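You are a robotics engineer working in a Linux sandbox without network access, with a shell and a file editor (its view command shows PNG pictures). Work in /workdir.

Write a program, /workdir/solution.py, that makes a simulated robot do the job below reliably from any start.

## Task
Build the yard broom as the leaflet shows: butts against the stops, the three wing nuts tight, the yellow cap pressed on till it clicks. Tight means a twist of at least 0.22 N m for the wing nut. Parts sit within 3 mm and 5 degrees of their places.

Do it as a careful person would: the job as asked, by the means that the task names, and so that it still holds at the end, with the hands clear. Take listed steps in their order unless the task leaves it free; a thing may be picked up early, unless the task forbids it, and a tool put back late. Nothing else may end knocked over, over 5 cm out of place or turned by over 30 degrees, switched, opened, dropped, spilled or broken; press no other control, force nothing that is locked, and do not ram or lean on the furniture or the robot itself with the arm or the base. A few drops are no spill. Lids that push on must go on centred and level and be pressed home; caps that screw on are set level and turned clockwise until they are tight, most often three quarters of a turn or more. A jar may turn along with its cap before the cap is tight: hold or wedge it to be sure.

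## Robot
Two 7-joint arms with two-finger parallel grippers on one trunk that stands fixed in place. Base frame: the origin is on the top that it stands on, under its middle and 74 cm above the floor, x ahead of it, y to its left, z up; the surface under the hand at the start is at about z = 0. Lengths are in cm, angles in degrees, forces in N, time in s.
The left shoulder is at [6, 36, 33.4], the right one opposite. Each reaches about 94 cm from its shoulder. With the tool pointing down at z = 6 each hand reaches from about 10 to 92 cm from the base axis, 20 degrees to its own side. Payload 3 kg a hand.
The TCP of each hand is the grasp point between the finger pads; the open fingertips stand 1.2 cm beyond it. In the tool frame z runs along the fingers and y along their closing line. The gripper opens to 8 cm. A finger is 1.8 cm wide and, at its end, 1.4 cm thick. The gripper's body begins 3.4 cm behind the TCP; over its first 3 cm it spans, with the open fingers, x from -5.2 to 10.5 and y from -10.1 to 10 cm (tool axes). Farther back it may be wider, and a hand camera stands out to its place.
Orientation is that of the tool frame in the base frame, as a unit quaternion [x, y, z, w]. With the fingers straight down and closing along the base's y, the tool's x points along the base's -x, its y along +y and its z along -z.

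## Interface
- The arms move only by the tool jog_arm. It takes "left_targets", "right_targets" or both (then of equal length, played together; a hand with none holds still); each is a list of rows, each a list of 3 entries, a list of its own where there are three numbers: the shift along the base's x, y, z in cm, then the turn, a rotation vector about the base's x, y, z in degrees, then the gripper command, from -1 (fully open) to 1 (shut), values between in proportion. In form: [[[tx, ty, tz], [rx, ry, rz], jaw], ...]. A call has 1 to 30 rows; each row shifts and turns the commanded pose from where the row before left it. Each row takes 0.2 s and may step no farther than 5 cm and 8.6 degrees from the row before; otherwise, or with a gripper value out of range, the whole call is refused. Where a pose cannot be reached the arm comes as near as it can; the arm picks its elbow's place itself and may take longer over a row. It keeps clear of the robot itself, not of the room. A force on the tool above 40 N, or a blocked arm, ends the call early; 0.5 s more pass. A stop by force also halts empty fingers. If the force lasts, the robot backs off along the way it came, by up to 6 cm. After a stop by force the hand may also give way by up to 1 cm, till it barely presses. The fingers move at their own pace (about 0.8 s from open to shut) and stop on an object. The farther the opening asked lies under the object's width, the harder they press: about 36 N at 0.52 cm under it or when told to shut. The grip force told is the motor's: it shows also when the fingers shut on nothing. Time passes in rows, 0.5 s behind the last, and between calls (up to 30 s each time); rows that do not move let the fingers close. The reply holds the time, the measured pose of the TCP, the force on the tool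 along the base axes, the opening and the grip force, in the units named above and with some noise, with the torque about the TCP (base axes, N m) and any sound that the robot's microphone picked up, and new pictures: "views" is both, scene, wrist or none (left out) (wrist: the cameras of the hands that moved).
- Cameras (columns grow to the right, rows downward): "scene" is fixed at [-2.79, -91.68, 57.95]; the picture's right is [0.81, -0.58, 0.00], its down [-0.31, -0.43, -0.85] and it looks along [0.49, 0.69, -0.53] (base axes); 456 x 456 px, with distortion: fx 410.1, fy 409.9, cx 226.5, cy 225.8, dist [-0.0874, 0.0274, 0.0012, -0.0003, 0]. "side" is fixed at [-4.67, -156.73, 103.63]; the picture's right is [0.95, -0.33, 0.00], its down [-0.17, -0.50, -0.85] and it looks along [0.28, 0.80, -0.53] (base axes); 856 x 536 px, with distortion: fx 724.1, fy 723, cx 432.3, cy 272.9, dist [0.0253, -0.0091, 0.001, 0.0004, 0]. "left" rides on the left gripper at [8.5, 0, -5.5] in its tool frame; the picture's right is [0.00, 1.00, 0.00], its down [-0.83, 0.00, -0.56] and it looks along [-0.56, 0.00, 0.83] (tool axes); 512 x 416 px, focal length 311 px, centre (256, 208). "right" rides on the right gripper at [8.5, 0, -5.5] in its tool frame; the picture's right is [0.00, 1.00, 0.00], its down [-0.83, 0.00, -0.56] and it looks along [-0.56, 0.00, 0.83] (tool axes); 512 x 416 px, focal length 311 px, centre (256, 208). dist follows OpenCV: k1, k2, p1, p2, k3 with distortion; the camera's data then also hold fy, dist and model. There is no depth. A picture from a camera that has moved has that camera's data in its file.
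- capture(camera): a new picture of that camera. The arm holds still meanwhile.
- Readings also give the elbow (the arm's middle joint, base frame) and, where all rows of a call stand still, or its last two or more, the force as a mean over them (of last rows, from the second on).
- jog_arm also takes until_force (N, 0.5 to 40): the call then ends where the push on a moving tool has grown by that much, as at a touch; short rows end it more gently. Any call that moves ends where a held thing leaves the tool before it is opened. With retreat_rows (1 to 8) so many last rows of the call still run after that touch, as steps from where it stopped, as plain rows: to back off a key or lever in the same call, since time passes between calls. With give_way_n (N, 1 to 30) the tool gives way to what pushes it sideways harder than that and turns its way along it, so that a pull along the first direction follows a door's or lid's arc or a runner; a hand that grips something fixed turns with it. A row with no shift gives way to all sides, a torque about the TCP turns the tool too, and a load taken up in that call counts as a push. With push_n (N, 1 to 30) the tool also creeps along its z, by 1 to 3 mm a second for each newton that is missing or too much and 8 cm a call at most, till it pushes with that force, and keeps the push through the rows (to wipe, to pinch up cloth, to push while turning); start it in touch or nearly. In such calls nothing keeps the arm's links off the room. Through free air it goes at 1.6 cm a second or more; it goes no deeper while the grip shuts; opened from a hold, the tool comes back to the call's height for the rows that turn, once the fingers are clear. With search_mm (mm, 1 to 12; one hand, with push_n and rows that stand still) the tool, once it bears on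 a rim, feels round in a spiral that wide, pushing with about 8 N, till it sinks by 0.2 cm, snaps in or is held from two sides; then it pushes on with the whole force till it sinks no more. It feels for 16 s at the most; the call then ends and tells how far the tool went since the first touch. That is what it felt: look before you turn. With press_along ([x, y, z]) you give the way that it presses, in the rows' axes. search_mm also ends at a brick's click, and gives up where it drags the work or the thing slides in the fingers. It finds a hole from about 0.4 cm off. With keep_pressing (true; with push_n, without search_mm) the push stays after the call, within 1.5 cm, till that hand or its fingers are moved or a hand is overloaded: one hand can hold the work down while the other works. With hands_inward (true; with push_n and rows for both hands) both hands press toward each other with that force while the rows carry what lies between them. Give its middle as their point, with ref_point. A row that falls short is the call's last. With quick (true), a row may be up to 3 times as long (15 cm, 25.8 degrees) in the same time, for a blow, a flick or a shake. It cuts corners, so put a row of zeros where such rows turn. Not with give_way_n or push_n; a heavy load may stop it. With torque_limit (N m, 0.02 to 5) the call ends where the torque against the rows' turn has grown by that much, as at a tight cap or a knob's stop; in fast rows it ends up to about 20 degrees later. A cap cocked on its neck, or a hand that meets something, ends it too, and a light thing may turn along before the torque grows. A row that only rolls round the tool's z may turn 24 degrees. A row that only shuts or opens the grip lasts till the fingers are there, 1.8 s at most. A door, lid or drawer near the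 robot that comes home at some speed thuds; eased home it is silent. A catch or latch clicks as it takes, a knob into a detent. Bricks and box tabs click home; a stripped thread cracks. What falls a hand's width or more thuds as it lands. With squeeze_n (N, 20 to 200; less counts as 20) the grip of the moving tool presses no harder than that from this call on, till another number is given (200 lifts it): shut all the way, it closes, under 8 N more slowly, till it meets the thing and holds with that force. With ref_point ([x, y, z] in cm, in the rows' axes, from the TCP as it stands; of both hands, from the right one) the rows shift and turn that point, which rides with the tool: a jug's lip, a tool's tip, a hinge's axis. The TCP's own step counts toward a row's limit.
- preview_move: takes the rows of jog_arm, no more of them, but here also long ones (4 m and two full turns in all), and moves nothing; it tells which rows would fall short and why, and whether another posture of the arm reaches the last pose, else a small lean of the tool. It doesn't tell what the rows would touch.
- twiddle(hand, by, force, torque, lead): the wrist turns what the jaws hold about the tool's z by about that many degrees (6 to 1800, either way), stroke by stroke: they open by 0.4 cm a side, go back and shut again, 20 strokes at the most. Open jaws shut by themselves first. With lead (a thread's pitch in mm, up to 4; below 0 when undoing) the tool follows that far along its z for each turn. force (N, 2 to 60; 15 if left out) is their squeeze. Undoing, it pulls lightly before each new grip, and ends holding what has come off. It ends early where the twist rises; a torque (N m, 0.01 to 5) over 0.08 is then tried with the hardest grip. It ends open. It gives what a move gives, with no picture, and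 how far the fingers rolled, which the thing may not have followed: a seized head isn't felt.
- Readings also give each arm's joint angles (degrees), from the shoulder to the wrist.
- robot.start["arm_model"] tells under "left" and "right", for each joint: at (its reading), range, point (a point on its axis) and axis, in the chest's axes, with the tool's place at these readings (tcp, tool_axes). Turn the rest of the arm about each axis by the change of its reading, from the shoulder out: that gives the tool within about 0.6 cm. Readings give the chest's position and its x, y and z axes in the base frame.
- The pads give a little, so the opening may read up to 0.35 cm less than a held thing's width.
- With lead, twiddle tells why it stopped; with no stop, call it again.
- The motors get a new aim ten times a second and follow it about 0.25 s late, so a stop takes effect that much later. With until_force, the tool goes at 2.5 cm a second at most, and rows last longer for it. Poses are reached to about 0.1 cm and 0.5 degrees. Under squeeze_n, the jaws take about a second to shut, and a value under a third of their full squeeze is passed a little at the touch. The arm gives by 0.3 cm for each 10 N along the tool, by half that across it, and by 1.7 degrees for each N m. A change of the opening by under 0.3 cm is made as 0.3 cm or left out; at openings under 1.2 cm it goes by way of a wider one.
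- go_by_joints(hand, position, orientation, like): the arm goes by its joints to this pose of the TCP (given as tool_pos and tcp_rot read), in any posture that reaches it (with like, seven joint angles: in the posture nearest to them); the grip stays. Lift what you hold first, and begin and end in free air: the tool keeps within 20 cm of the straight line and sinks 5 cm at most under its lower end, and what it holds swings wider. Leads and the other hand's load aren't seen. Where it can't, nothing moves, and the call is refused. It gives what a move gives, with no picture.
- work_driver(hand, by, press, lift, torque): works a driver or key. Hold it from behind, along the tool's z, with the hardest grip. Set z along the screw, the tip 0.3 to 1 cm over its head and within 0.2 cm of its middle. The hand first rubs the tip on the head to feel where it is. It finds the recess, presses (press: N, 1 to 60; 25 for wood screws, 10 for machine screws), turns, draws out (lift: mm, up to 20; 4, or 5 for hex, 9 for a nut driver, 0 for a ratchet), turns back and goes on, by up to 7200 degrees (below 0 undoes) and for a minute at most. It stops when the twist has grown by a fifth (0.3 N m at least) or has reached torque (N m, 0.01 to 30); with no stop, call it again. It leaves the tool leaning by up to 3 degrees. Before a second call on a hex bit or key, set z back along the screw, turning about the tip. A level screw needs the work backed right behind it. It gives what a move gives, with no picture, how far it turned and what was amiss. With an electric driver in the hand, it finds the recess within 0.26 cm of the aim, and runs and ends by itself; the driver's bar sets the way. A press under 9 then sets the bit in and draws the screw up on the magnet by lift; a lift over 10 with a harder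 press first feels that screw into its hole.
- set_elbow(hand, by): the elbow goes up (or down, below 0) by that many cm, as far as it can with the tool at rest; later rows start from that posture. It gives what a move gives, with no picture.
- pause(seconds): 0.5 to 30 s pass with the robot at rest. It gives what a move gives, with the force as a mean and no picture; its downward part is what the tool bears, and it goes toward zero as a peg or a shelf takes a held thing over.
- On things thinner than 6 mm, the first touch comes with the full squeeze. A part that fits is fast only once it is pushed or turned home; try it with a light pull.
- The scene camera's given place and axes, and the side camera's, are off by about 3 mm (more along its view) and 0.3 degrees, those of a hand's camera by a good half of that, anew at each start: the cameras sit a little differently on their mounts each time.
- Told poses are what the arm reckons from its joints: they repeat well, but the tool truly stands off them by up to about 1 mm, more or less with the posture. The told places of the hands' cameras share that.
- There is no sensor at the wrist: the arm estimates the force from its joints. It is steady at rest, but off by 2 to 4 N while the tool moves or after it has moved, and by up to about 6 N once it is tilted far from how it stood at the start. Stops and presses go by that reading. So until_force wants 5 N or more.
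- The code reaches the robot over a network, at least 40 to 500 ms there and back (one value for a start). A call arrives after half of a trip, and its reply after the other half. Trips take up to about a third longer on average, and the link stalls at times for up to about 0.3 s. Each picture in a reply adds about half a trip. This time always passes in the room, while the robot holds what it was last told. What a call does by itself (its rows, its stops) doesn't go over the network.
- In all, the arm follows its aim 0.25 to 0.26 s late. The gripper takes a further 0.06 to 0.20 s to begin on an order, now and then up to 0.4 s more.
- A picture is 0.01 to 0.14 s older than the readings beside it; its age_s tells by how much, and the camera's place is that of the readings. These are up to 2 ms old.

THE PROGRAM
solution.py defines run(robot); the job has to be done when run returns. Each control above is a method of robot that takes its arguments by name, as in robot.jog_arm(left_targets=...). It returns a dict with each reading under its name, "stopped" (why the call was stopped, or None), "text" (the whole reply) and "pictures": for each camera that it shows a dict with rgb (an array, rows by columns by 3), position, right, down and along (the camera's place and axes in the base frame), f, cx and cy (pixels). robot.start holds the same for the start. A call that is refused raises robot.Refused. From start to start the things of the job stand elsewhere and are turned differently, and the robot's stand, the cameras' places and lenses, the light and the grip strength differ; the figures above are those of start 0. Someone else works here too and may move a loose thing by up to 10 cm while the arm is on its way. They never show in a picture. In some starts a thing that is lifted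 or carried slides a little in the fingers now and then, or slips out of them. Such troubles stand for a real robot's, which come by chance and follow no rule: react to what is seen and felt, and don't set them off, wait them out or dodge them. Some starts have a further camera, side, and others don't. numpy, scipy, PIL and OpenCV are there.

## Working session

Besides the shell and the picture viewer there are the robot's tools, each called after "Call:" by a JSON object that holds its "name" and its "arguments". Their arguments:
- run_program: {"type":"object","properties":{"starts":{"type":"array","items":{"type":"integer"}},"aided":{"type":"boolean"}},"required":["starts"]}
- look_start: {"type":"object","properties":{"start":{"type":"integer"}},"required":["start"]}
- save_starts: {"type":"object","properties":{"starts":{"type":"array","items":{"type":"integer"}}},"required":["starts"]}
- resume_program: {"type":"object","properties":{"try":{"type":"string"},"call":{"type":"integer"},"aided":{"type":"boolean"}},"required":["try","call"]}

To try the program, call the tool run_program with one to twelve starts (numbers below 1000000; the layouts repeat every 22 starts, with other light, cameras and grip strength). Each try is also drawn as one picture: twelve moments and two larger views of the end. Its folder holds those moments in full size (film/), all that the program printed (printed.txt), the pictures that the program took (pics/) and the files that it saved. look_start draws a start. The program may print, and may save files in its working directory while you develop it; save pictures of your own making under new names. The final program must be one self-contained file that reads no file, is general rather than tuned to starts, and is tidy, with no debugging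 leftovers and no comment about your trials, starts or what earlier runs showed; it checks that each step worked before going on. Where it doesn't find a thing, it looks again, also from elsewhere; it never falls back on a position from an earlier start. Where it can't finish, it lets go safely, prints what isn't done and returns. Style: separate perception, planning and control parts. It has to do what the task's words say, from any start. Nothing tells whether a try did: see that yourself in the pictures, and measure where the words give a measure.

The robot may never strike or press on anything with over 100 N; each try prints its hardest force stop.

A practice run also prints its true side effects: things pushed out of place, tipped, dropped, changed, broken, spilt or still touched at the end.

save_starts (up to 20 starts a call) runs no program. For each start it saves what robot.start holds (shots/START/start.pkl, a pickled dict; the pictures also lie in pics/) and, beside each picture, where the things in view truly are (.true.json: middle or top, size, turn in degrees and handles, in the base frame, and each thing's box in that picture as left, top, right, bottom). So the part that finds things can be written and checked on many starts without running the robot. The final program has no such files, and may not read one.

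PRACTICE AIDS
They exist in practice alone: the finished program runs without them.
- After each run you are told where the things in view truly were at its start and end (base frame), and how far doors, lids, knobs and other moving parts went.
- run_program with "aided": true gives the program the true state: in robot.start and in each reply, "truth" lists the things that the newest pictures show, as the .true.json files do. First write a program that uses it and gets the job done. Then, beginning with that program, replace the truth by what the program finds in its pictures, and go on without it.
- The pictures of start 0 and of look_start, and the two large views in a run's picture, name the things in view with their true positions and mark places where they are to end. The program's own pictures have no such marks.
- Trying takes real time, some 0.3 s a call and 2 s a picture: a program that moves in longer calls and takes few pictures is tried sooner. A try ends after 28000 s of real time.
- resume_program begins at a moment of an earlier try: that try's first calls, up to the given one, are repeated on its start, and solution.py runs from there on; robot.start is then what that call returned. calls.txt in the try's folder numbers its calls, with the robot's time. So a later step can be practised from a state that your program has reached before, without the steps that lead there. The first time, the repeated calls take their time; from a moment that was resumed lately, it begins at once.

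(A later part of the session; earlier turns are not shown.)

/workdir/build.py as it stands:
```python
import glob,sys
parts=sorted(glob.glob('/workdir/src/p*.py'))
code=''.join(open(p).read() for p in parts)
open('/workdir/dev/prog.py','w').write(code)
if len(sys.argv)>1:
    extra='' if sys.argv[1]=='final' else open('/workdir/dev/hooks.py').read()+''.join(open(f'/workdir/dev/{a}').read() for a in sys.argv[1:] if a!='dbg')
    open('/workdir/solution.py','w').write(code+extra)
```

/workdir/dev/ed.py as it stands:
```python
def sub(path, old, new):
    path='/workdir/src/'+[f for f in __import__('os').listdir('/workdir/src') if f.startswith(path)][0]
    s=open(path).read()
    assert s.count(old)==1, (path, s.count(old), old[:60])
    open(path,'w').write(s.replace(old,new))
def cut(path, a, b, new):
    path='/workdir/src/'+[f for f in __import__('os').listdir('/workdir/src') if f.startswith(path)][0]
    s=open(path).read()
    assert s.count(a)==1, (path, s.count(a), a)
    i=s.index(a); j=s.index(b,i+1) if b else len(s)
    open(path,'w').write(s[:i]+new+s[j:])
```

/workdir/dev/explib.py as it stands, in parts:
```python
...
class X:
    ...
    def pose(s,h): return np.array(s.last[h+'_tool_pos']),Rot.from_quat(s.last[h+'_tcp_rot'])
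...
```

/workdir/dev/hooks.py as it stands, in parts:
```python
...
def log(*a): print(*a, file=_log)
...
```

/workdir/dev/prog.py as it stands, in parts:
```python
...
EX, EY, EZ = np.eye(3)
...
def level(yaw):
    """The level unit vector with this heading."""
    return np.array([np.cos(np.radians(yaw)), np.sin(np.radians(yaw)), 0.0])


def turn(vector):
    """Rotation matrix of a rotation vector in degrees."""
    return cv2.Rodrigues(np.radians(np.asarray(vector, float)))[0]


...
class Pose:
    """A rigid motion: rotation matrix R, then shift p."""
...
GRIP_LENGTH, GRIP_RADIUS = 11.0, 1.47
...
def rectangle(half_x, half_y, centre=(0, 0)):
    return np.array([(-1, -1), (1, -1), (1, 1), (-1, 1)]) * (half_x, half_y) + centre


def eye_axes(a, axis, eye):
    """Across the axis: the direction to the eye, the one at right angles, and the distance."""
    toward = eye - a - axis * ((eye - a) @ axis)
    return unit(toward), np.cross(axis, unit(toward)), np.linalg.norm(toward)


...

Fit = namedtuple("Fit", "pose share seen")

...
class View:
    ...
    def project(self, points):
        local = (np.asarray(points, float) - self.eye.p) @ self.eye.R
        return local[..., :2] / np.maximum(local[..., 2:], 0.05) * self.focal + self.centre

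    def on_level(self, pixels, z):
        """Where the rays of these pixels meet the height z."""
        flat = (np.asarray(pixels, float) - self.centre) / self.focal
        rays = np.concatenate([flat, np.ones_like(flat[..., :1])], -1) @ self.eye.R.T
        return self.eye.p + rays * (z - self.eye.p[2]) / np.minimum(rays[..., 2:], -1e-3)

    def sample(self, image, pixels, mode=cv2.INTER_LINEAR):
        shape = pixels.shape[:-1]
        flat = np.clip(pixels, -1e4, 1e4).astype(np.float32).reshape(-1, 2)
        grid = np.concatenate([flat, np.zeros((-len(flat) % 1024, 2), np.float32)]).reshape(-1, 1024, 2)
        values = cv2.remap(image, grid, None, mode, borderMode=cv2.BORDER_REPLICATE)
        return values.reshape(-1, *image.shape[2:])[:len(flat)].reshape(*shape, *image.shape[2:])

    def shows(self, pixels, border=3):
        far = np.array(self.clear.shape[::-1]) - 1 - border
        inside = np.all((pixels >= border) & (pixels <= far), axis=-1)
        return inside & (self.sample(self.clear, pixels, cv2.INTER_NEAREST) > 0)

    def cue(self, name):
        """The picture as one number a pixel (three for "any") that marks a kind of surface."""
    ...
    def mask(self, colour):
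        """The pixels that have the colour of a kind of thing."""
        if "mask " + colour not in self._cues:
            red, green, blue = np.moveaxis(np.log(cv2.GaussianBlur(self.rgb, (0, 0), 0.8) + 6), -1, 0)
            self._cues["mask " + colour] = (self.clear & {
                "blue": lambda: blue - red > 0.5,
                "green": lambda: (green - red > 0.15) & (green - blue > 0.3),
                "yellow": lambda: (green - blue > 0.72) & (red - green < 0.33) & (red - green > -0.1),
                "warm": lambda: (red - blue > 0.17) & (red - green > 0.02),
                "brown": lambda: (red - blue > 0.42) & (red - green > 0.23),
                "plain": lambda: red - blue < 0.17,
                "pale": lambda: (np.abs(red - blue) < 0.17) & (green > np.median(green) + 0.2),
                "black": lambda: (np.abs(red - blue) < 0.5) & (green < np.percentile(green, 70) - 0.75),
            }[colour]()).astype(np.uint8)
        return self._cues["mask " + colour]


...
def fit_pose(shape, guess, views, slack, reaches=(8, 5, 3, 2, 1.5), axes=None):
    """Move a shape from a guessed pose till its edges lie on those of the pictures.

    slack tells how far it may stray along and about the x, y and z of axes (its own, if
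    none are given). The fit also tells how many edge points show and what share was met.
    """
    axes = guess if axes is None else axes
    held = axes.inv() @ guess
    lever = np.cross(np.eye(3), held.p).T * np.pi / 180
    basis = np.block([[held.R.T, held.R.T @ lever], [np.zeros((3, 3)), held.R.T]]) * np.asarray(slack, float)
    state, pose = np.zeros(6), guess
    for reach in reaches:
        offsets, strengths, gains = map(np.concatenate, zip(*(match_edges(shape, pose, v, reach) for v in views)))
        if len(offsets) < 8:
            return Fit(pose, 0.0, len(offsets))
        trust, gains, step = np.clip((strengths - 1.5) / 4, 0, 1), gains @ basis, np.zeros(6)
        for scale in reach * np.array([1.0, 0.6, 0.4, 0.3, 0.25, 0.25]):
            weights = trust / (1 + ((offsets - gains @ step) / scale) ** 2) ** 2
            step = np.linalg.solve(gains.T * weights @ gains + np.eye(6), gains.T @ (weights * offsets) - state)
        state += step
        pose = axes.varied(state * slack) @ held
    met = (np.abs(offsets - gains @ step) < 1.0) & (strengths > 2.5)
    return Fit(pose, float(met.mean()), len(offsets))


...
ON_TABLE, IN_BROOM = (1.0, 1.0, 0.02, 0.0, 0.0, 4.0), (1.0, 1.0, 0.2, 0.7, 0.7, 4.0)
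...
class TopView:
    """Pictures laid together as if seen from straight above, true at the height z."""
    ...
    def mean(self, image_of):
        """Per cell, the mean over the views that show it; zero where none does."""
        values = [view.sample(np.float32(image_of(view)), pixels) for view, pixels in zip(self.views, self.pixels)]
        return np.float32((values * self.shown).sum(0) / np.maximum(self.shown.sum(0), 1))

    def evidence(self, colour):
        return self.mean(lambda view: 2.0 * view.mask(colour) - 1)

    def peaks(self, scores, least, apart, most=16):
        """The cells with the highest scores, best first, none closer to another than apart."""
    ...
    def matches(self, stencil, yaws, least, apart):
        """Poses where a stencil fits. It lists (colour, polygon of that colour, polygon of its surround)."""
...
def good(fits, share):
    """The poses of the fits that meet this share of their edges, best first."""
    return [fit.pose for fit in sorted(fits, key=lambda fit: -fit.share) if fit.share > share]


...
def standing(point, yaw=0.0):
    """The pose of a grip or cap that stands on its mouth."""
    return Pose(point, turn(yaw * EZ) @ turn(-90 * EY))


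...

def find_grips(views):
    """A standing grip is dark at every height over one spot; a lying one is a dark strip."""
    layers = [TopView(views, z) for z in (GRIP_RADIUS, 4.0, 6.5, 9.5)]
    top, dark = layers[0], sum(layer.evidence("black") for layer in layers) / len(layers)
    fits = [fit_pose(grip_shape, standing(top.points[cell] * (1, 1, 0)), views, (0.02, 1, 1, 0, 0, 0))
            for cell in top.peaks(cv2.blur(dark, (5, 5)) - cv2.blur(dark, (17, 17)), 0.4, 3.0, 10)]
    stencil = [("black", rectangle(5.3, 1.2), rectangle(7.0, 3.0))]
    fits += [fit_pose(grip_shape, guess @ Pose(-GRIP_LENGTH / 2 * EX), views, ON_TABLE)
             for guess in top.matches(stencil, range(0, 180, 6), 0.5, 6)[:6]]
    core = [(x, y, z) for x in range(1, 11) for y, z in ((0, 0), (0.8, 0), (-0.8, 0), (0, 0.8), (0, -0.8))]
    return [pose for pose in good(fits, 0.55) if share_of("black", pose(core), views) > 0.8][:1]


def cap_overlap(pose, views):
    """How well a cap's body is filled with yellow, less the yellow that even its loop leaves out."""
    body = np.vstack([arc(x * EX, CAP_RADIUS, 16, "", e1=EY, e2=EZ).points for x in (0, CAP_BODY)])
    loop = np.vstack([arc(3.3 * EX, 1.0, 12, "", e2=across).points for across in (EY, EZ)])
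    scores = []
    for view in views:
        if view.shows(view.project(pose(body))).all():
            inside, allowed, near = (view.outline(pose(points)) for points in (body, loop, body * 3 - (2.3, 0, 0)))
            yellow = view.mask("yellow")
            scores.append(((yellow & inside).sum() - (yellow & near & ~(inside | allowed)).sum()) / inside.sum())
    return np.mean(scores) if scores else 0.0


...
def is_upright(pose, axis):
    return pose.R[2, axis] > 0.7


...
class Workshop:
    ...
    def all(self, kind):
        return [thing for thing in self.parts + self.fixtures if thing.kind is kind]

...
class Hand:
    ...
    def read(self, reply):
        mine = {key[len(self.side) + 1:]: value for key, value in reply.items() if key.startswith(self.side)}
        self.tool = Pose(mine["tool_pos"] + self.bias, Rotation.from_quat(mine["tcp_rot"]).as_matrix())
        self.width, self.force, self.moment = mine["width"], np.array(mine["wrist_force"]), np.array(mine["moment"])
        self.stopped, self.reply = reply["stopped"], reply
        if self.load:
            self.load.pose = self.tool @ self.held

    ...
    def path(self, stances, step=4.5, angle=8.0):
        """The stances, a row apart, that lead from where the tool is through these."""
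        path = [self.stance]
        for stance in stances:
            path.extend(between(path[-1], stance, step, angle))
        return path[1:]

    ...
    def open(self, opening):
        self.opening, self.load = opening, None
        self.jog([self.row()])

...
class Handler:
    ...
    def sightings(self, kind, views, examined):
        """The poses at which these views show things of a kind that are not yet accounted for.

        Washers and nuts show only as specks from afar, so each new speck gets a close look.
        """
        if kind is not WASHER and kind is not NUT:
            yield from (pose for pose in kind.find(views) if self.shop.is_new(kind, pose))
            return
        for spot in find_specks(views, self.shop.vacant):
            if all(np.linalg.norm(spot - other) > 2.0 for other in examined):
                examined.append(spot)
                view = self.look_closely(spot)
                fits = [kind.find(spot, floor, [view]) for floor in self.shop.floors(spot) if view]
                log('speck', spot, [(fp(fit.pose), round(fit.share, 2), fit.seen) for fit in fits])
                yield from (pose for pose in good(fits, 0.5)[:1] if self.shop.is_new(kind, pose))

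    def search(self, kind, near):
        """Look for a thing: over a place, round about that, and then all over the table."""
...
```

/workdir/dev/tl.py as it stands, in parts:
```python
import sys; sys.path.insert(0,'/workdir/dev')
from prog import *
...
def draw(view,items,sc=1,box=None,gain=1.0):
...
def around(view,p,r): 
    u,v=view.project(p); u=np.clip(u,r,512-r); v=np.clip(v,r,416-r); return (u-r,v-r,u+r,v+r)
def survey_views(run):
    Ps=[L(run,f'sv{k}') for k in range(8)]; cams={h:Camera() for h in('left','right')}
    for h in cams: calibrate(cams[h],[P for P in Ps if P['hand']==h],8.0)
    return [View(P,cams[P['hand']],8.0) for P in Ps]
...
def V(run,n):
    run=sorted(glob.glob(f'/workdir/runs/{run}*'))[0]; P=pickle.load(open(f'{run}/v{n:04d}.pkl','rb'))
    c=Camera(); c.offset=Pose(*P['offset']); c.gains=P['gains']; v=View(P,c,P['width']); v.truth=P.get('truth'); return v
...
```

View /workdir/tmp/m.png

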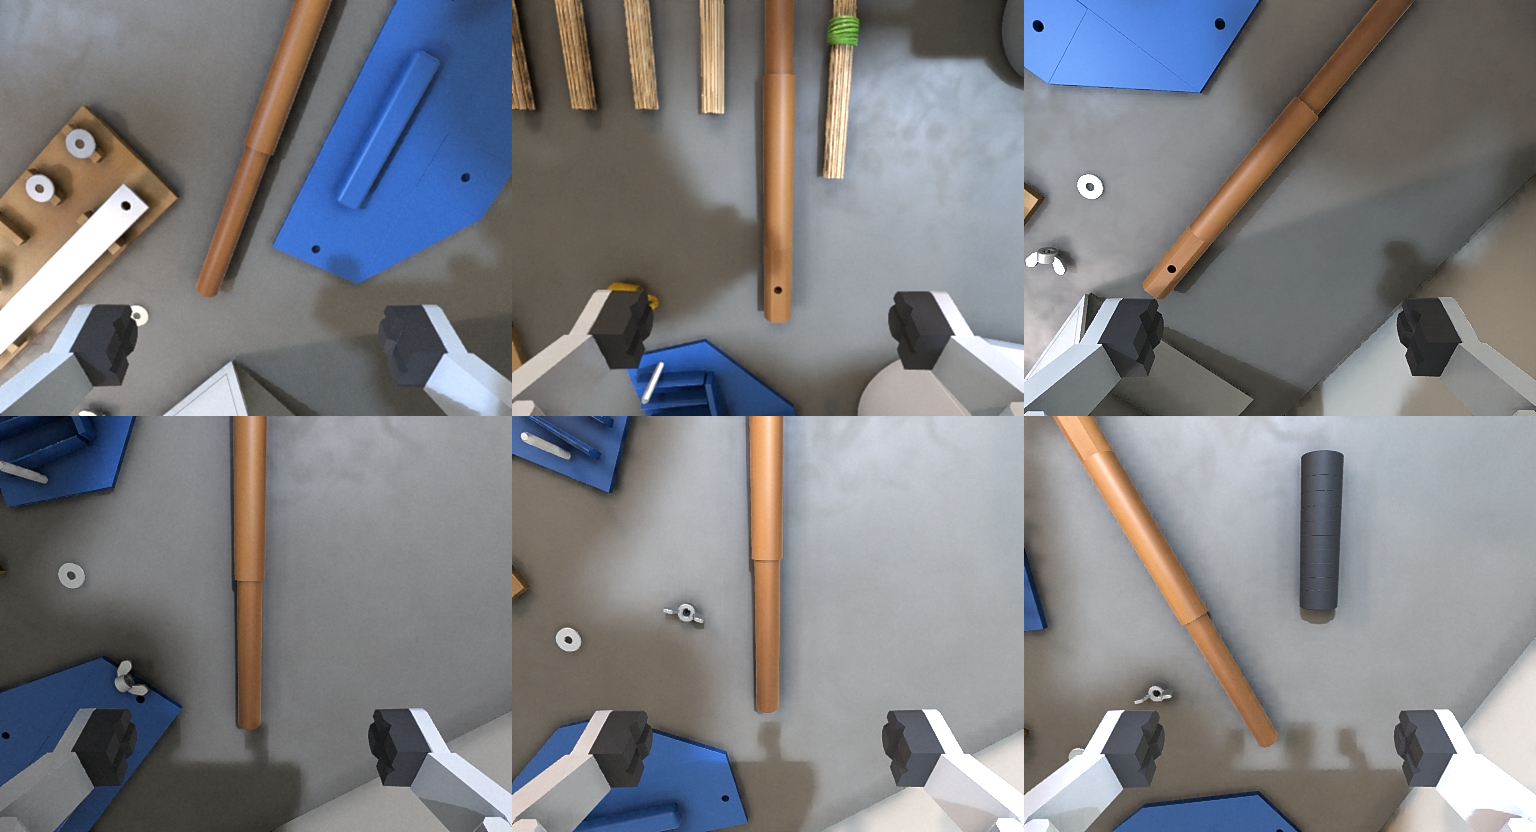

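```bash
cd /workdir && grep -l "^pushed\|^blocked\|^searched" runs/036*/log.txt; for s in $(grep -l "^pushed" runs/036*/log.txt); do echo == $s; grep -n "^NEXT cap\|^NEXT grip\|^pushed\|^left\|^end\|^spigot\|^mouth\|^blocked\|^searched\|^TROUBLE" $s | sed 's/\] .*chest.*//' | cut -c1-110 | tail -22; done 2>&1 | head -70; grep -h -o "'[a-z ]*sound[^}]*}\|'[a-z ]*heard[^}]*}\|[^ ]*click[^}]*}" runs/03*/log.txt | cut -c1-120 | sort | uniq -c | sort -rn | head
```

```text
runs/036_start25/log.txt
runs/036_start26/log.txt
runs/036_start27/log.txt
runs/036_start33/log.txt
== runs/036_start25/log.txt
910:pushed 10 -0.22912193714219597 [-0.2  1.2  2.2] [-1.5  0.1  0.5] ]
915:left -0.4688465111339326
917:pushed 18 -0.709401581351365 [-0.2 11.   0.7] [-1.5  0.1  0.5] 
918:left joints allow a turn about the tool's z of: [340.0, -90.0]
924:left -0.6983723433506555
926:pushed 26 -0.8473868886240865 [-1.5 16.6  2.2] [-1.5  0.1  0.5] llow a turn about the tool's z of: [350.0,
932:left -0.9258457745319433
934:pushed 34 -0.966218415716348 [-1.7 17.2  0.5] [-1.5  0.1  0.5] 
935:left joints allow a turn about the tool's z of: [350.0, -90.0]
941:left -0.9767258446522433
957:spigot (40.11,49.51,1.55 y91.6 t-0.2,0.0) -> (40.01,49.32,1.55 y91.7 t-0.2,0.0) 0.88 42
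959:end (19.99,0.05,0.14 y-0.4 t-0.1,-0.0)
962:TROUBLE the cap cannot be moved
1002:TROUBLE the cap cannot be moved
1041:TROUBLE the cap cannot be moved
1080:TROUBLE the cap cannot be moved
1119:TROUBLE the cap cannot be moved
1158:TROUBLE the cap cannot be moved
1197:TROUBLE the cap cannot be moved
1236:TROUBLE the cap cannot be moved
1275:TROUBLE the cap cannot be moved
1314:TROUBLE the cap cannot be moved
== runs/036_start26/log.txt
1562:spigot (40.38,49.07,1.65 y91.4 t0.0,0.0) -> (40.50,49.13,1.59 y91.1 t-0.1,-0.0) 0.71 42
1568:spigot (40.50,49.13,1.59 y91.1 t-0.1,-0.0) -> (40.49,50.35,1.54 y91.1 t-0.2,-0.0) 0.43 42
1571:TROUBLE the cap is not in the fingers as it was taken
1604:NEXT cap left IN [ 61.01  18.88   1.55 -34.9   -0.     0.  ] [40.4  48.37  1.8  91.36 -0.    0.  ] (40.43
1624:spigot (40.40,49.09,1.65 y91.3 t0.0,0.0) -> (40.60,49.08,1.62 y91.0 t-0.1,-0.0) 0.6 42
1630:spigot (40.60,49.08,1.62 y91.0 t-0.1,-0.0) -> (40.61,50.09,1.58 y91.0 t-0.1,-0.0) 0.5 32
1633:TROUBLE the cap is not in the fingers as it was taken
1668:NEXT cap left IN [ 61.02  19.25   1.55 -34.57  -0.     0.  ] [40.42 48.39  1.8  91.34 -0.    0.  ] (40.45
1688:spigot (40.34,49.04,1.65 y91.4 t0.0,0.0) -> (40.47,49.11,1.58 y91.2 t-0.1,-0.0) 0.74 42
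1694:spigot (40.47,49.11,1.58 y91.2 t-0.1,-0.0) -> (40.45,50.35,1.59 y91.2 t-0.1,-0.0) 0.43 42
1697:mouth (32.43,0.02,0.06 y0.3 t-0.5,0.3)
1699:blocked 0.618900425947988 0]
1706:searched 2.396234626524791 -20.0, 54.59]
1707:left joints allow a turn about the tool's z of: [330.0, -100.0]
1715:pushed 10 -0.9639300587616724 [2.7 2.9 0.6] [-0.6 -2.2  2.6] 
1716:left joints allow a turn about the tool's z of: [330.0, -100.0]
1722:TROUBLE the cap is not in the fingers as it was taken
1740:TROUBLE the left arm was held up: stopped in row 4 (right hand): the force on the tool passed its limit a
1759:TROUBLE the left arm was held up: stopped in row 4 (right hand): the force on the tool passed its limit a
1778:TROUBLE the left arm was held up: stopped in row 4 (right hand): the force on the tool passed its limit a
1804:TROUBLE the left arm was held up: stopped in row 11 (left hand): the force on the tool passed its limit a
1837:TROUBLE the cap cannot be moved
== runs/036_start27/log.txt
1334:TROUBLE the left arm was held up: stopped in row 4 (right hand): the force on the tool passed its limit a
1362:TROUBLE the left arm was held up: stopped in row 3 (left hand): the force on the tool passed its limit at
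1396:NEXT cap left IN [ 61.4   59.16   1.55 -85.63  -0.     0.  ] [40.61 42.08  1.8  79.43 -0.    0.  ] (40.37
1419:TROUBLE the cover is not where it was
1469:NEXT cap left IN [ 61.33  58.94   1.55 -86.06  -0.     0.  ] [44.86 31.11  1.8  52.11 -0.    0.  ] (44.06
1500:spigot (45.18,31.64,1.65 y52.1 t0.0,0.0) -> (45.05,31.78,1.61 y52.4 t-0.1,0.0) 0.52 42
1506:spigot (45.05,31.78,1.61 y52.4 t-0.1,0.0) -> (45.70,32.62,1.59 y52.4 t-0.1,0.0) 0.36 33
1509:TROUBLE the cap is not in the fingers as it was taken
1549:NEXT cap left IN [ 61.43  58.96   1.55 -86.36  -0.     0.  ] [44.75 31.09  1.8  52.1  -0.    0.  ] (43.95
1574:spigot (45.16,31.61,1.65 y52.1 t0.0,0.0) -> (45.05,31.77,1.64 y52.4 t-0.0,0.0) 0.57 42
1582:spigot (45.05,31.77,1.64 y52.4 t-0.0,0.0) -> (45.83,32.68,1.62 y52.3 t-0.0,-0.0) 0.38 29
1585:TROUBLE the cap is not in the fingers as it was taken
1625:NEXT cap left IN [ 61.5   58.95   1.55 -85.98  -0.     0.  ] [44.73 31.06  1.8  52.1  -0.    0.  ] (43.94
1650:spigot (45.13,31.63,1.65 y52.1 t0.0,0.0) -> (45.10,31.81,1.65 y52.4 t-0.0,0.0) 0.52 42
1656:spigot (45.10,31.81,1.65 y52.4 t-0.0,0.0) -> (45.82,32.76,1.61 y52.4 t-0.1,0.0) 0.34 35
1659:TROUBLE the cap is not in the fingers as it was taken
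1699:NEXT cap left IN [ 61.94  58.97   1.55 -86.22  -0.     0.  ] [44.7  31.07  1.8  52.15 -0.    0.  ] (43.90
1724:spigot (45.19,31.69,1.65 y52.1 t0.0,0.0) -> (45.12,31.85,1.64 y52.4 t-0.0,0.0) 0.52 42
1733:spigot (45.12,31.85,1.64 y52.4 t-0.0,0.0) -> (45.94,32.81,1.60 y52.3 t-0.1,-0.0) 0.43 42
1736:mouth (32.37,-0.01,0.05 y0.4 t-0.0,0.1)
1739:pushed 10 -0.8632217071340484 [ 4.8  2.9 -1.6] [-0.3 -1.8  0.1] eft joints allow a turn about the tool's 
1745:TROUBLE the cap is not in the fingers as it was taken
== runs/036_start33/log.txt
      2 'heard': 'thud', 'stopped in row 4 (right hand)': 'the held thing left the tool; the commanded pose is now the measured 
      1 'heard': 'thud, thud', 'stopped in row 4 (right hand)': 'the held thing left the tool; the commanded pose is now the mea
      1 'heard': 'thud', 'stops so far': '6, the hardest at 50 N'}
      1 'heard': 'thud', 'stops so far': '4, the hardest at 53 N'}
      1 'heard': 'thud', 'stopped in row 4 (left hand)': 'the held thing left the tool; the commanded pose is now the measured o
      1 'heard': 'thud', 'stopped in row 10 (left hand)': 'the held thing left the tool; the commanded pose is now the measured 
      1 'heard': 'thud', 'hardest press of base, trunk or arm so far': '64 N', 'stops so far': '3, the hardest at 56 N'}
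```

```bash
cd /workdir && for f in runs/02[5-9]*/log.txt runs/03*/log.txt; do grep -n -B40 "TROUBLE the .* is not where it was" $f | grep "refit\|TROUBLE" | tail -n +1 | awk -v f=$(dirname $f | cut -c6-) '/refit/{r=$0} /not where/{print f, r}' | head -2; done | cut -c1-170; grep -h "^speck" runs/03[689]*/log.txt | grep -o "0\.[0-9]*), [0-9]*)\|0\.[0-9]*, [0-9]*)" | awk -F'[,)]' '{print $1}' | sort -n | awk '{b=int($1*10); h[b]++} END{for(k=0;k<10;k++) print k/10, h[k]}' | tr '\n' ';'; grep -h "^refit washer" runs/03[689]*/log.txt | awk '{print $(NF-1)}' | sort -n | tr '\n' ' '; echo;  grep -h "^refit wing" runs/03[3-9]*/log.txt | awk '{print $(NF-1)}' | sort -n | tr '\n' ' '
```

```text
036_start22 189-refit wing nut (46.25,-5.03,0.70 y-79.1 t0.4,89.6) -> (43.25,-6.26,0.70 y-105.2 t15.9,-74.1) -0.23 60
036_start24 199-refit grip (18.45,-0.86,0.00 y0.0 t90.0,0.0) -> (18.17,-1.42,0.00 y0.0 t90.0,0.0) 0.14 72
036_start24 805-refit handle (20.25,22.08,1.20 y-88.4 t0.0,0.0) -> (20.25,22.29,1.20 y-87.5 t0.0,0.0) 0.15 136
036_start27 999-refit handle (34.52,10.42,1.65 y82.4 t0.0,0.0) -> (35.76,10.27,1.65 y84.7 t-0.0,0.0) 0.14 103
036_start27 1418-refit cover (34.48,9.25,2.80 y79.4 t0.0,0.0) -> (34.50,9.26,2.79 y81.3 t0.0,-0.1) 0.07 100
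036_start28 559-refit bundle (24.72,-24.01,0.90 y-87.4 t1.0,0.0) -> (24.59,-24.45,0.90 y-87.6 t1.0,0.0) 0.25 91
036_start32 611-refit bundle (42.27,47.37,0.90 y-59.7 t1.0,0.0) -> (41.72,47.38,0.90 y-61.1 t1.0,0.0) 0.22 110
036_start32 722-refit bundle (44.93,28.82,0.90 y148.6 t1.0,0.0) -> (44.83,28.83,0.90 y148.7 t1.0,0.0) 0.43 112
036_start33 187-refit handle (24.22,-12.36,1.19 y-4.1 t0.0,0.0) -> (24.15,-13.35,1.19 y-4.4 t0.0,0.0) 0.28 101
0 214;0.1 100;0.2 60;0.3 33;0.4 15;0.5 7;0.6 27;0.7 24;0.8 33;0.9 7;0.35 0.62 0.63 0.63 0.66 0.66 0.67 0.67 0.68 0.68 0.69 0.7 0.7 0.7 0.7 0.73 0.74 0.74 0.76 0.76 0.76 0.77 0.78 0.78 0.78 0.78 0.79 0.79 0.8 0.8 0.81 0.81 0.81 0.82 0.82 0.83 0.83 0.83 0.84 0.84 0.84 0.85 0.85 0.85 0.85 0.86 0.86 0.86 0.86 0.86 0.86 0.86 0.86 0.87 0.87 0.88 0.89 0.89 0.9 0.9 0.9 0.9 0.9 0.91 0.91 0.91 0.91 0.92 0.92 0.92 0.92 0.92 0.93 0.93 0.93 0.93 0.94 0.94 0.94 0.96 0.97 0.97 0.97 0.98 0.98 
-0.23 0.02 0.39 0.59 0.59 0.59 0.59 0.6 0.61 0.61 0.62 0.62 0.62 0.63 0.63 0.63 0.63 0.64 0.65 0.65 0.65 0.65 0.65 0.66 0.66 0.66 0.66 0.67 0.69 0.7 0.71 0.71 0.71 0.71 0.71 0.71 0.72 0.73 0.73 0.74 0.74 0.74 0.75 0.76 0.76 0.76 0.77 0.79 0.8 0.81 0.83 0.85 0.85 0.85 0.86 0.86 0.87 
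```

```bash
cd /workdir && cat > dev/refits.py <<'E'
"""Yield (run, view number, kind, pose before, pose after, share) from the logs."""
import re,glob
from tl import *
def pp(m):
    x,y,z,yaw,a,b=map(float,m)
    X=np.cos(np.radians(a))*level(yaw)+np.sin(np.radians(a))*EZ
    if abs(a)>89: return standing((x,y,z))
    Y0=level(yaw+90); Z0=np.cross(X,Y0); s=np.clip(np.sin(np.radians(b))/Z0[2],-1,1); Y=np.sqrt(1-s*s)*Y0+s*Z0
    return Pose((x,y,z),np.column_stack([X,Y,np.cross(X,Y)]))
P=r'\((\S+),(\S+),(\S+) y(\S+) t(\S+),(\S+)\)'
def refits(pattern,kind):
    for f in sorted(glob.glob(f'/workdir/runs/{pattern}/log.txt')):
        n=None
        for l in open(f):
            if "'views': 'wrist'" in l: n=int(l.split()[0][1:])
            m=re.match(rf'refit {kind} {P} -> {P} (\S+)',l)
            if m: g=m.groups(); yield f.split('/')[-2],n,pp(g[:6]),pp(g[6:12]),float(g[12])
E
python3 - <<'E'
import sys; sys.path.insert(0,'/workdir/dev')
from ed import *
sub('p20','Fit = namedtuple("Fit", "pose share seen")','Fit = namedtuple("Fit", "pose share ends")')
sub('p20','''    none are given). The fit also tells how many edge points show and what share was met.''',
'''    none are given). The fit also tells what share of the edges was met: of all, and of those
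    that fix the shape along its x.''')
sub('p20','''            return Fit(pose, 0.0, len(offsets))
        trust, gains, step = np.clip((strengths - 1.5) / 4, 0, 1), gains @ basis, np.zeros(6)''',
'''            return Fit(pose, 0.0, 0.0)
        crosswise = np.abs(gains[:, 0]) > np.abs(gains[:, 1])
        trust, gains, step = np.clip((strengths - 1.5) / 4, 0, 1), gains @ basis, np.zeros(6)''')
sub('p20','''    return Fit(pose, float(met.mean()), len(offsets))''','''    return Fit(pose, float(met.mean()), float(met[crosswise].mean()) if crosswise.sum() > 3 else 1.0)''')
import re,glob
for f in glob.glob('/workdir/src/p*.py'):
    s=open(f).read(); s=s.replace('fit.seen','round(fit.ends, 2)'); open(f,'w').write(s)
E
python3 build.py; cat > tmp/q.py <<'E'
import sys; sys.path.insert(0,'/workdir/dev')
from refits import *
for kind,shape in (('handle',handle_shape),('grip',grip_shape),('clamp bar',bar_shape),('cap',cap_shape)):
    out=[]
    for run,n,a,b,sh in refits('03[689]*',kind):
        if is_upright(b,0): continue
        fit=fit_pose(shape,b,[V(run,n)],ON_TABLE,(2,1.5)); out.append(f'{sh:.2f}/{fit.ends:.2f}'+(f'[{run[-2:]}:{n}]' if fit.ends<.4 and sh>.45 else ''))
    print(kind,' '.join(out))
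out=[]
for run,n,a,b,sh in refits('036*','bundle'):
    v=V(run,n); xs=np.arange(-2,23,0.05); px=v.project(b([[(x,y,0.9) for y in(-.4,0,.4)] for x in xs])); g=v.sample(np.float32(v.mask('green')),px).mean(1)
    sel=g>.5; shown=v.shows(v.project(b([(9.5,0,1),(11.3,0,1)]))).all()
    out.append(f'{sh:.2f}/'+(f'{xs[sel].min():.1f}-{xs[sel].max():.1f}' if sel.any() else '-')+('' if shown else 'H'))
print(' '.join(out))
E
python3 tmp/q.py
```

```text
handle 0.79/0.25[23:434] 0.64/0.25[23:445] 0.65/0.88 0.56/0.42 0.87/0.88 0.91/0.88 0.92/0.88 0.91/1.00 0.71/1.00 0.40/0.50 0.15/0.06 0.40/0.12 0.62/0.56 0.66/0.58 0.78/0.50 0.60/1.00 0.67/0.94 0.51/0.50 0.86/0.75 0.80/0.75 0.63/1.00 0.60/0.94 0.57/0.50 0.92/0.88 0.93/0.88 0.84/0.75 0.80/0.75 0.82/0.88 0.66/0.58 0.14/0.00 0.94/1.00 0.86/0.75 0.84/0.50 0.74/0.75 0.64/1.00 0.74/0.56 0.73/0.65 0.60/0.42 0.81/1.00 0.91/1.00 0.86/0.79 0.54/0.50 0.87/0.25[32:231] 0.67/0.75 0.28/1.00 0.72/0.80 0.61/0.50 0.91/1.00 0.75/1.00 0.69/1.00 0.70/0.93 0.84/1.00 0.76/1.00 0.89/1.00
grip 0.53/0.62 0.53/0.58 0.25/0.30 0.75/0.95 0.75/1.00 0.72/0.44 0.89/0.67 0.88/0.62 0.83/0.72 0.74/0.72 0.75/0.33[26:883] 0.98/0.92 0.95/0.83 0.57/0.56 0.75/0.39[27:883] 0.85/0.42 0.82/0.70 0.97/1.00 0.88/1.00 0.90/0.90 0.89/0.90 0.92/1.00 0.57/0.44 0.81/0.39[33:860] 0.89/0.83
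clamp bar 0.96/0.98 0.95/0.97 0.88/0.97 0.92/0.95 0.71/0.63 0.92/0.93 0.86/0.94 0.96/0.99 0.89/0.95 0.94/0.96 0.97/0.98 0.94/0.95 0.86/0.97 0.95/0.96 0.85/0.95 0.95/0.97 1.00/1.00 1.00/1.00 1.00/1.00
cap 0.86/0.88 0.91/0.88 0.84/0.88 0.80/0.81 0.82/0.88 0.82/0.81 0.82/0.69 0.82/0.82 0.82/0.81 0.84/0.88 0.84/0.88 0.84/0.88 0.86/0.88 0.86/0.88 0.86/0.88 0.84/0.88 0.86/0.88 0.93/0.94 0.84/0.88 0.86/0.88 0.91/0.88 0.82/0.75 0.77/0.62 0.82/0.75 0.82/0.69 0.89/0.88 0.91/0.88 0.84/0.81 0.89/0.81 0.86/0.81 0.86/0.88 0.86/0.88 0.86/0.88 0.86/0.88 0.84/0.88 0.86/0.88 0.75/0.56 0.86/0.88 0.86/0.88 0.77/0.88 0.86/0.88
0.79/9.5-11.2 0.72/9.4-11.1 0.71/9.5-11.2 0.79/9.4-11.1 0.76/9.5-11.2 0.66/9.4-11.2 0.72/9.2-10.9 0.76/9.5-11.2 0.78/9.6-11.3 0.85/9.5-11.2 0.95/9.6-11.2 0.86/9.6-11.2 0.83/9.6-11.2 0.75/9.7-11.2 0.82/9.7-11.3 0.69/9.6-11.3 0.79/9.3-11.0 0.75/9.2-10.9 0.59/9.3-11.0 0.75/9.2-10.9 0.81/9.3-11.0 0.78/9.6-11.4 0.73/9.6-11.5 0.70/9.2-10.9 0.73/9.3-11.0 0.83/9.5-11.3 0.79/9.5-11.3 0.66/9.5-11.3 0.89/9.6-11.3 0.85/9.6-11.3 0.73/9.6-11.3 0.76/9.5-11.2 0.77/9.5-11.2 0.88/9.6-11.4 0.80/9.7-11.4 0.85/9.5-11.3 0.86/9.6-11.4 0.78/9.5-11.2 0.79/9.5-11.2 0.68/9.5-11.2 0.75/9.5-11.2 0.76/9.5-11.3 0.65/9.6-11.3 0.58/9.5-11.2 0.97/9.6-11.3 0.76/9.6-11.3 0.14/- 0.74/9.4-11.0 0.78/9.5-11.2 0.83/9.6-11.3 0.68/9.2-10.9 0.73/9.3-11.0 0.65/9.2-11.0 0.72/9.5-11.2 0.67/9.5-11.2 0.82/9.6-11.2 0.78/9.5-11.2 0.71/9.6-11.2 0.75/9.5-11.3 0.81/9.6-11.3 0.80/9.3-10.9 0.67/9.3-11.0 0.72/9.2-11.0 0.77/9.5-11.3 0.65/9.4-11.1 0.75/9.6-11.3 0.89/9.6-11.3 0.82/9.6-11.3 0.92/9.5-11.4 0.76/9.4-11.1 0.72/9.4-11.1 0.94/9.5-11.3 0.76/9.6-11.3 0.84/9.6-11.3 0.70/9.6-11.3 0.82/9.6-11.2 0.78/9.5-11.2 0.85/9.6-11.3 0.86/9.6-11.3 0.79/9.6-11.3 0.70/9.6-11.3 0.82/9.4-11.1 0.85/9.4-11.2 0.79/9.6-11.3 0.83/9.5-11.2 0.87/9.5-11.2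 0.71/9.6-11.3 0.67/9.5-11.3 0.86/9.5-11.3 0.88/9.5-11.3 0.45/12.3-14.0 0.60/10.3-12.2 0.79/-H 0.79/-H 0.78/9.6-11.4 0.25/- 0.79/9.6-11.3 0.68/9.5-11.3 0.85/9.5-11.3 0.76/9.5-11.2 0.73/9.5-11.3 0.80/9.6-11.3 0.72/9.5-11.2 0.85/9.4-11.1 0.79/9.4-11.1 0.79/9.4-11.2 0.81/9.4-11.1 0.86/9.5-11.3 0.72/9.6-11.2 0.74/9.6-11.2 0.64/9.2-10.8 0.65/9.3-10.8 0.71/9.2-10.9 0.71/9.3-10.9 0.77/9.6-11.3 0.78/9.5-11.3 0.73/9.6-11.3 0.66/9.5-11.3 0.80/9.5-11.3 0.62/9.5-11.2 0.74/9.5-11.3 0.68/9.4-11.1 0.75/9.4-11.1 0.71/9.5-11.3 0.76/9.6-11.2 0.72/9.3-11.0 0.73/9.5-11.1 0.69/9.5-11.2 0.74/9.4-11.2 0.56/9.6-11.2 0.71/9.6-11.3 0.63/9.5-11.3 0.80/9.5-11.2 0.82/9.6-11.3 0.78/9.6-11.3 0.77/9.5-11.2 0.70/9.2-10.9 0.79/9.6-11.2 0.77/9.3-10.9 0.77/9.3-11.0 0.79/9.3-11.0 0.81/9.3-11.1 0.79/9.4-11.1 0.53/3.6-5.6 0.76/9.6-11.2 0.74/9.2-10.9 0.76/9.3-11.1 0.87/9.4-11.1 0.80/9.4-11.1 0.82/9.3-11.0 0.69/9.5-11.3 0.83/9.5-11.3 0.80/9.6-11.2 0.22/- 0.75/9.6-11.2 0.50/5.2-7.0 0.67/-2.0-8.2 0.43/6.9-8.7 0.48/11.3-13.1 0.76/10.9-12.7 0.44/12.1-14.0 0.72/9.9-11.7 0.59/10.9-12.8 0.74/9.4-11.2 0.72/9.3-11.0 0.72/9.3-11.0 0.77/9.5-11.3 0.71/9.5-11.2 0.82/9.6-11.3 0.84/9.5-11.3 0.76/9.5-11.2 0.66/9.5-11.1 0.71/9.5-11.2 0.85/9.5-11.2 0.72/9.5-11.2 0.74/9.6-11.3 0.84/9.6-11.3 0.82/9.5-11.2 0.57/9.2-10.9 0.84/9.5-11.2 0.70/9.6-11.2 0.87/9.6-11.2 0.92/9.5-11.2 0.82/9.5-11.2 0.79/9.6-11.2 0.89/9.5-11.2
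```

```bash
cd /workdir && python3 - <<'E'
import sys; sys.path.insert(0,'/workdir/dev')
from ed import *
sub('p20','''"black": lambda: (np.abs(red - blue) < 0.5) & (green < np.percentile(green, 70) - 0.75),''',
 '''"black": lambda: (np.abs(red - blue + 0.15) < 0.4) & (green < np.percentile(green, 70) - 0.5),''')
cut('p30','def find_grips','def cap_overlap','''def grip_contrast(pose, views):
    """How much darker a grip at this pose is than what lies beside it, as a logarithm."""
    contrasts = []
    for view in views:
        side = eye_axes(pose.p, pose.R[:, 0], view.eye.p)[1]
        pixels = view.project(pose(np.outer(np.arange(1, 11), EX)) + np.outer((-0.8, 0, 0.8, -2.1, 2.1), side)[:, None])
        shades = np.log(view.sample(view.cue("light"), pixels) + 6)[:, view.shows(pixels).all(0)]
        contrasts.extend(shades[3:].min(0) - shades[:3].max(0))
    return np.median(contrasts) if contrasts else 0.0


def find_grips(views):
    """A standing grip is dark at every height over one spot; a lying one is a dark strip."""
    layers = [TopView(views, z) for z in (GRIP_RADIUS, 4.0, 6.5, 9.5)]
    top, dark = layers[0], sum(layer.evidence("black") for layer in layers) / len(layers)
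    fits = [fit_pose(grip_shape, standing(top.points[cell] * (1, 1, 0)), views, (0.02, 1, 1, 0, 0, 0))
            for cell in top.peaks(cv2.blur(dark, (5, 5)) - cv2.blur(dark, (17, 17)), 0.3, 3.0, 16)]
    stencil = [("black", rectangle(5.3, 1.2), rectangle(7.0, 3.0))]
    fits += [fit_fallen(GRIP_FIT, guess @ Pose(-GRIP_LENGTH / 2 * EX), views)
             for guess in top.matches(stencil, range(0, 180, 6), 0.3, 6)[:8]]
    return [pose for pose in good(fits, 0.55) if grip_contrast(pose, views) > 0.15][:1]


''')
E
cat > tmp/q.py <<'E'
import sys; sys.path.insert(0,'/workdir/dev')
from refits import *
prog.fit_fallen=lambda s,g,v: fit_pose(grip_shape,g,v,ON_TABLE); prog.GRIP_FIT=None
G=prog.good; seen=[]
prog.good=lambda fits,s:(seen.__setitem__(slice(None),fits),G(fits,s))[1]
def rep(name,views,truth):
    r=find_grips(views); tm=truth(5.5*EX)
    fs=[(np.linalg.norm((ft.pose(5.5*EX)-tm))<1.2,ft.share,ft.ends,grip_contrast(ft.pose,views)) for ft in seen if ft.share>.35]
    t=max([x[1:] for x in fs if x[0]],default=None); o=max([x[1:] for x in fs if not x[0]],default=None)
    fm=lambda x:'-' if x is None else '%.2f/%.2f/%.2f'%x
    print(name,'OK' if r and np.linalg.norm(r[0](5.5*EX)-tm)<1.2 else 'BAD',fm(t),fm(o),end=' | ',flush=True)
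mode=sys.argv[1]
if mode=='s':
  for d in sorted(glob.glob('runs/02[234]_*')+glob.glob('runs/036_*')):
    m=re.search(rf'stock grip {P}',open(d+'/log.txt').read())
    if m: rep(d[-2:],survey_views(d[5:]),pp(m.groups()))
else:
  rep('16',[V('039_start16',246)],Pose((18.5,67,1.47),turn(30*EZ))); print([f(x.pose) for x in seen if x.share>.6])
  rep('16b',[V('039_start16',249)],seen[int(np.argmax([x.share for x in seen]))].pose)
  for run,n,a,b,sh in refits('03[689]*','grip'):
    if not is_upright(b,0) and sh>.5 and b.p[2]<1.55: rep(run[-2:],[V(run,n)],b)
E
python3 build.py; (python3 tmp/q.py s > tmp/o1.txt 2>&1 &) ; python3 tmp/q.py l; sleep 45; echo; cat tmp/o1.txt
```

```text
16 BAD - 0.53/0.21/0.40 | []
16b OK 0.78/0.33/0.36 0.44/0.00/-0.09 | 22 BAD 0.36/0.09/0.06 0.43/1.00/0.00 | 23 BAD - - | 25 BAD - 0.72/0.00/0.50 | 25 BAD 0.42/0.89/0.27 0.41/0.38/0.19 | 26 OK 0.88/0.67/0.26 - | 26 BAD - - | 26 BAD - 0.42/0.00/-0.06 | 27 BAD - - | 27 BAD - 0.40/0.06/0.61 | 28 BAD - - | 29 BAD - 0.37/0.06/0.18 | 30 OK 0.57/0.10/0.23 - | 31 BAD - 0.36/0.20/0.02 | 32 BAD 0.89/0.90/-0.09 - | 33 OK 0.92/1.00/0.38 - | 33 BAD 0.51/0.50/0.34 0.38/0.22/0.29 | 
10 OK 1.00/1.00/1.01 0.62/0.15/0.30 | t7 OK 0.72/0.92/1.02 0.57/0.24/0.29 | t0 OK 0.67/0.68/0.69 0.60/0.25/0.22 | t1 OK 0.80/0.86/1.24 0.54/0.12/0.44 | 11 OK 0.93/0.79/1.13 0.57/0.13/0.39 | t2 OK 0.91/0.60/0.76 0.51/0.40/0.35 | t3 OK 1.00/1.00/0.57 0.53/0.32/0.30 | t4 OK 0.89/0.80/0.65 0.45/0.17/0.43 | t5 OK 0.86/0.95/0.57 0.47/0.00/-0.04 | t6 OK 0.67/1.00/1.02 0.50/0.10/0.59 | t8 OK 0.88/0.90/0.39 0.48/0.11/0.39 | t9 OK 0.98/1.00/0.59 0.49/0.08/0.31 | 13 OK 0.65/0.73/0.63 0.49/0.13/0.42 | 14 OK 0.86/0.91/0.84 0.51/0.40/0.49 | 16 OK 0.80/0.68/0.55 0.58/0.29/0.26 | 17 OK 0.95/1.00/0.84 0.56/0.17/0.40 | 18 OK 0.67/0.60/1.01 0.59/0.06/0.41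 | 19 OK 0.93/0.95/1.27 0.44/0.28/0.53 | 20 OK 0.79/0.29/0.75 0.60/0.17/0.34 | 21 OK 0.73/1.00/0.60 0.53/0.24/-0.76 | 22 OK 0.95/0.96/0.65 0.51/1.00/0.18 | 23 OK 0.82/0.46/0.98 0.59/0.21/0.39 | 24 OK 1.00/1.00/0.68 0.42/0.00/-0.03 | 25 OK 0.93/1.00/0.57 0.47/0.17/-0.01 | 26 BAD - 0.44/0.07/-0.04 | 27 OK 0.85/0.77/0.49 0.40/1.00/0.02 | 28 BAD 0.53/1.00/0.97 0.55/0.26/0.75 | 29 OK 0.94/0.80/1.17 0.56/0.18/0.27 | 30 OK 0.94/1.00/0.60 0.49/0.20/0.18 | 31 OK 0.98/0.88/0.64 0.47/0.20/-0.02 | 32 BAD - 0.65/0.15/0.47 | 33 OK 1.00/1.00/0.97 0.63/0.14/0.34 | 
```

```bash
cd /workdir && cat > tmp/q2.py <<'E'
import sys; sys.path.insert(0,'/workdir/dev')
from refits import *
v=V('039_start16',246); print(v.rgb[110,298],v.rgb[110,350],v.rgb[110,260],np.percentile(v.rgb[...,1],70),v.on_level([(298,35),(294,192)],1.47))
ims=[np.dstack([v.mask('black')*255]*3)]
for d in ('036_start26','036_start28','036_start32'):
    t=pp(re.search(rf'stock grip {P}',open('runs/'+d+'/log.txt').read()).groups()); vs=survey_views(d); print(d,f(t), 'found grip' in open('runs/'+d+'/log.txt').read()[:9000])
    vs=[v for v in vs if v.shows(v.project(t(5.5*EX))[None]).all()]
    row=[cv2.resize(draw(v,[(grip_shape,t)],1,around(v,t(5.5*EX),64),1.2),(170,170)) for v in vs[:3]]
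    row+=[np.zeros((170,170,3),np.uint8)]*(3-len(row)); ims.append(np.hstack(row))
r=np.vstack(ims[1:]); cv2.imwrite('tmp/m.png',np.hstack([cv2.resize(ims[0],(628,510)),r])[...,::-1])
E
python3 tmp/q2.py
```

```text
[71.103 77.605 88.945] [140.146 143.422 149.23 ] [123.658 128.687 136.383] 143.42163 [[14.653 69.404  1.47 ]
 [24.624 75.208  1.47 ]]
036_start26 (33.41,46.79,-0.00 y0.0 t90.0,0.0) False
036_start28 (27.76,-18.27,-0.00 y0.0 t90.0,0.0) False
036_start32 (61.03,-29.21,0.00 y0.0 t90.0,0.0) False
```

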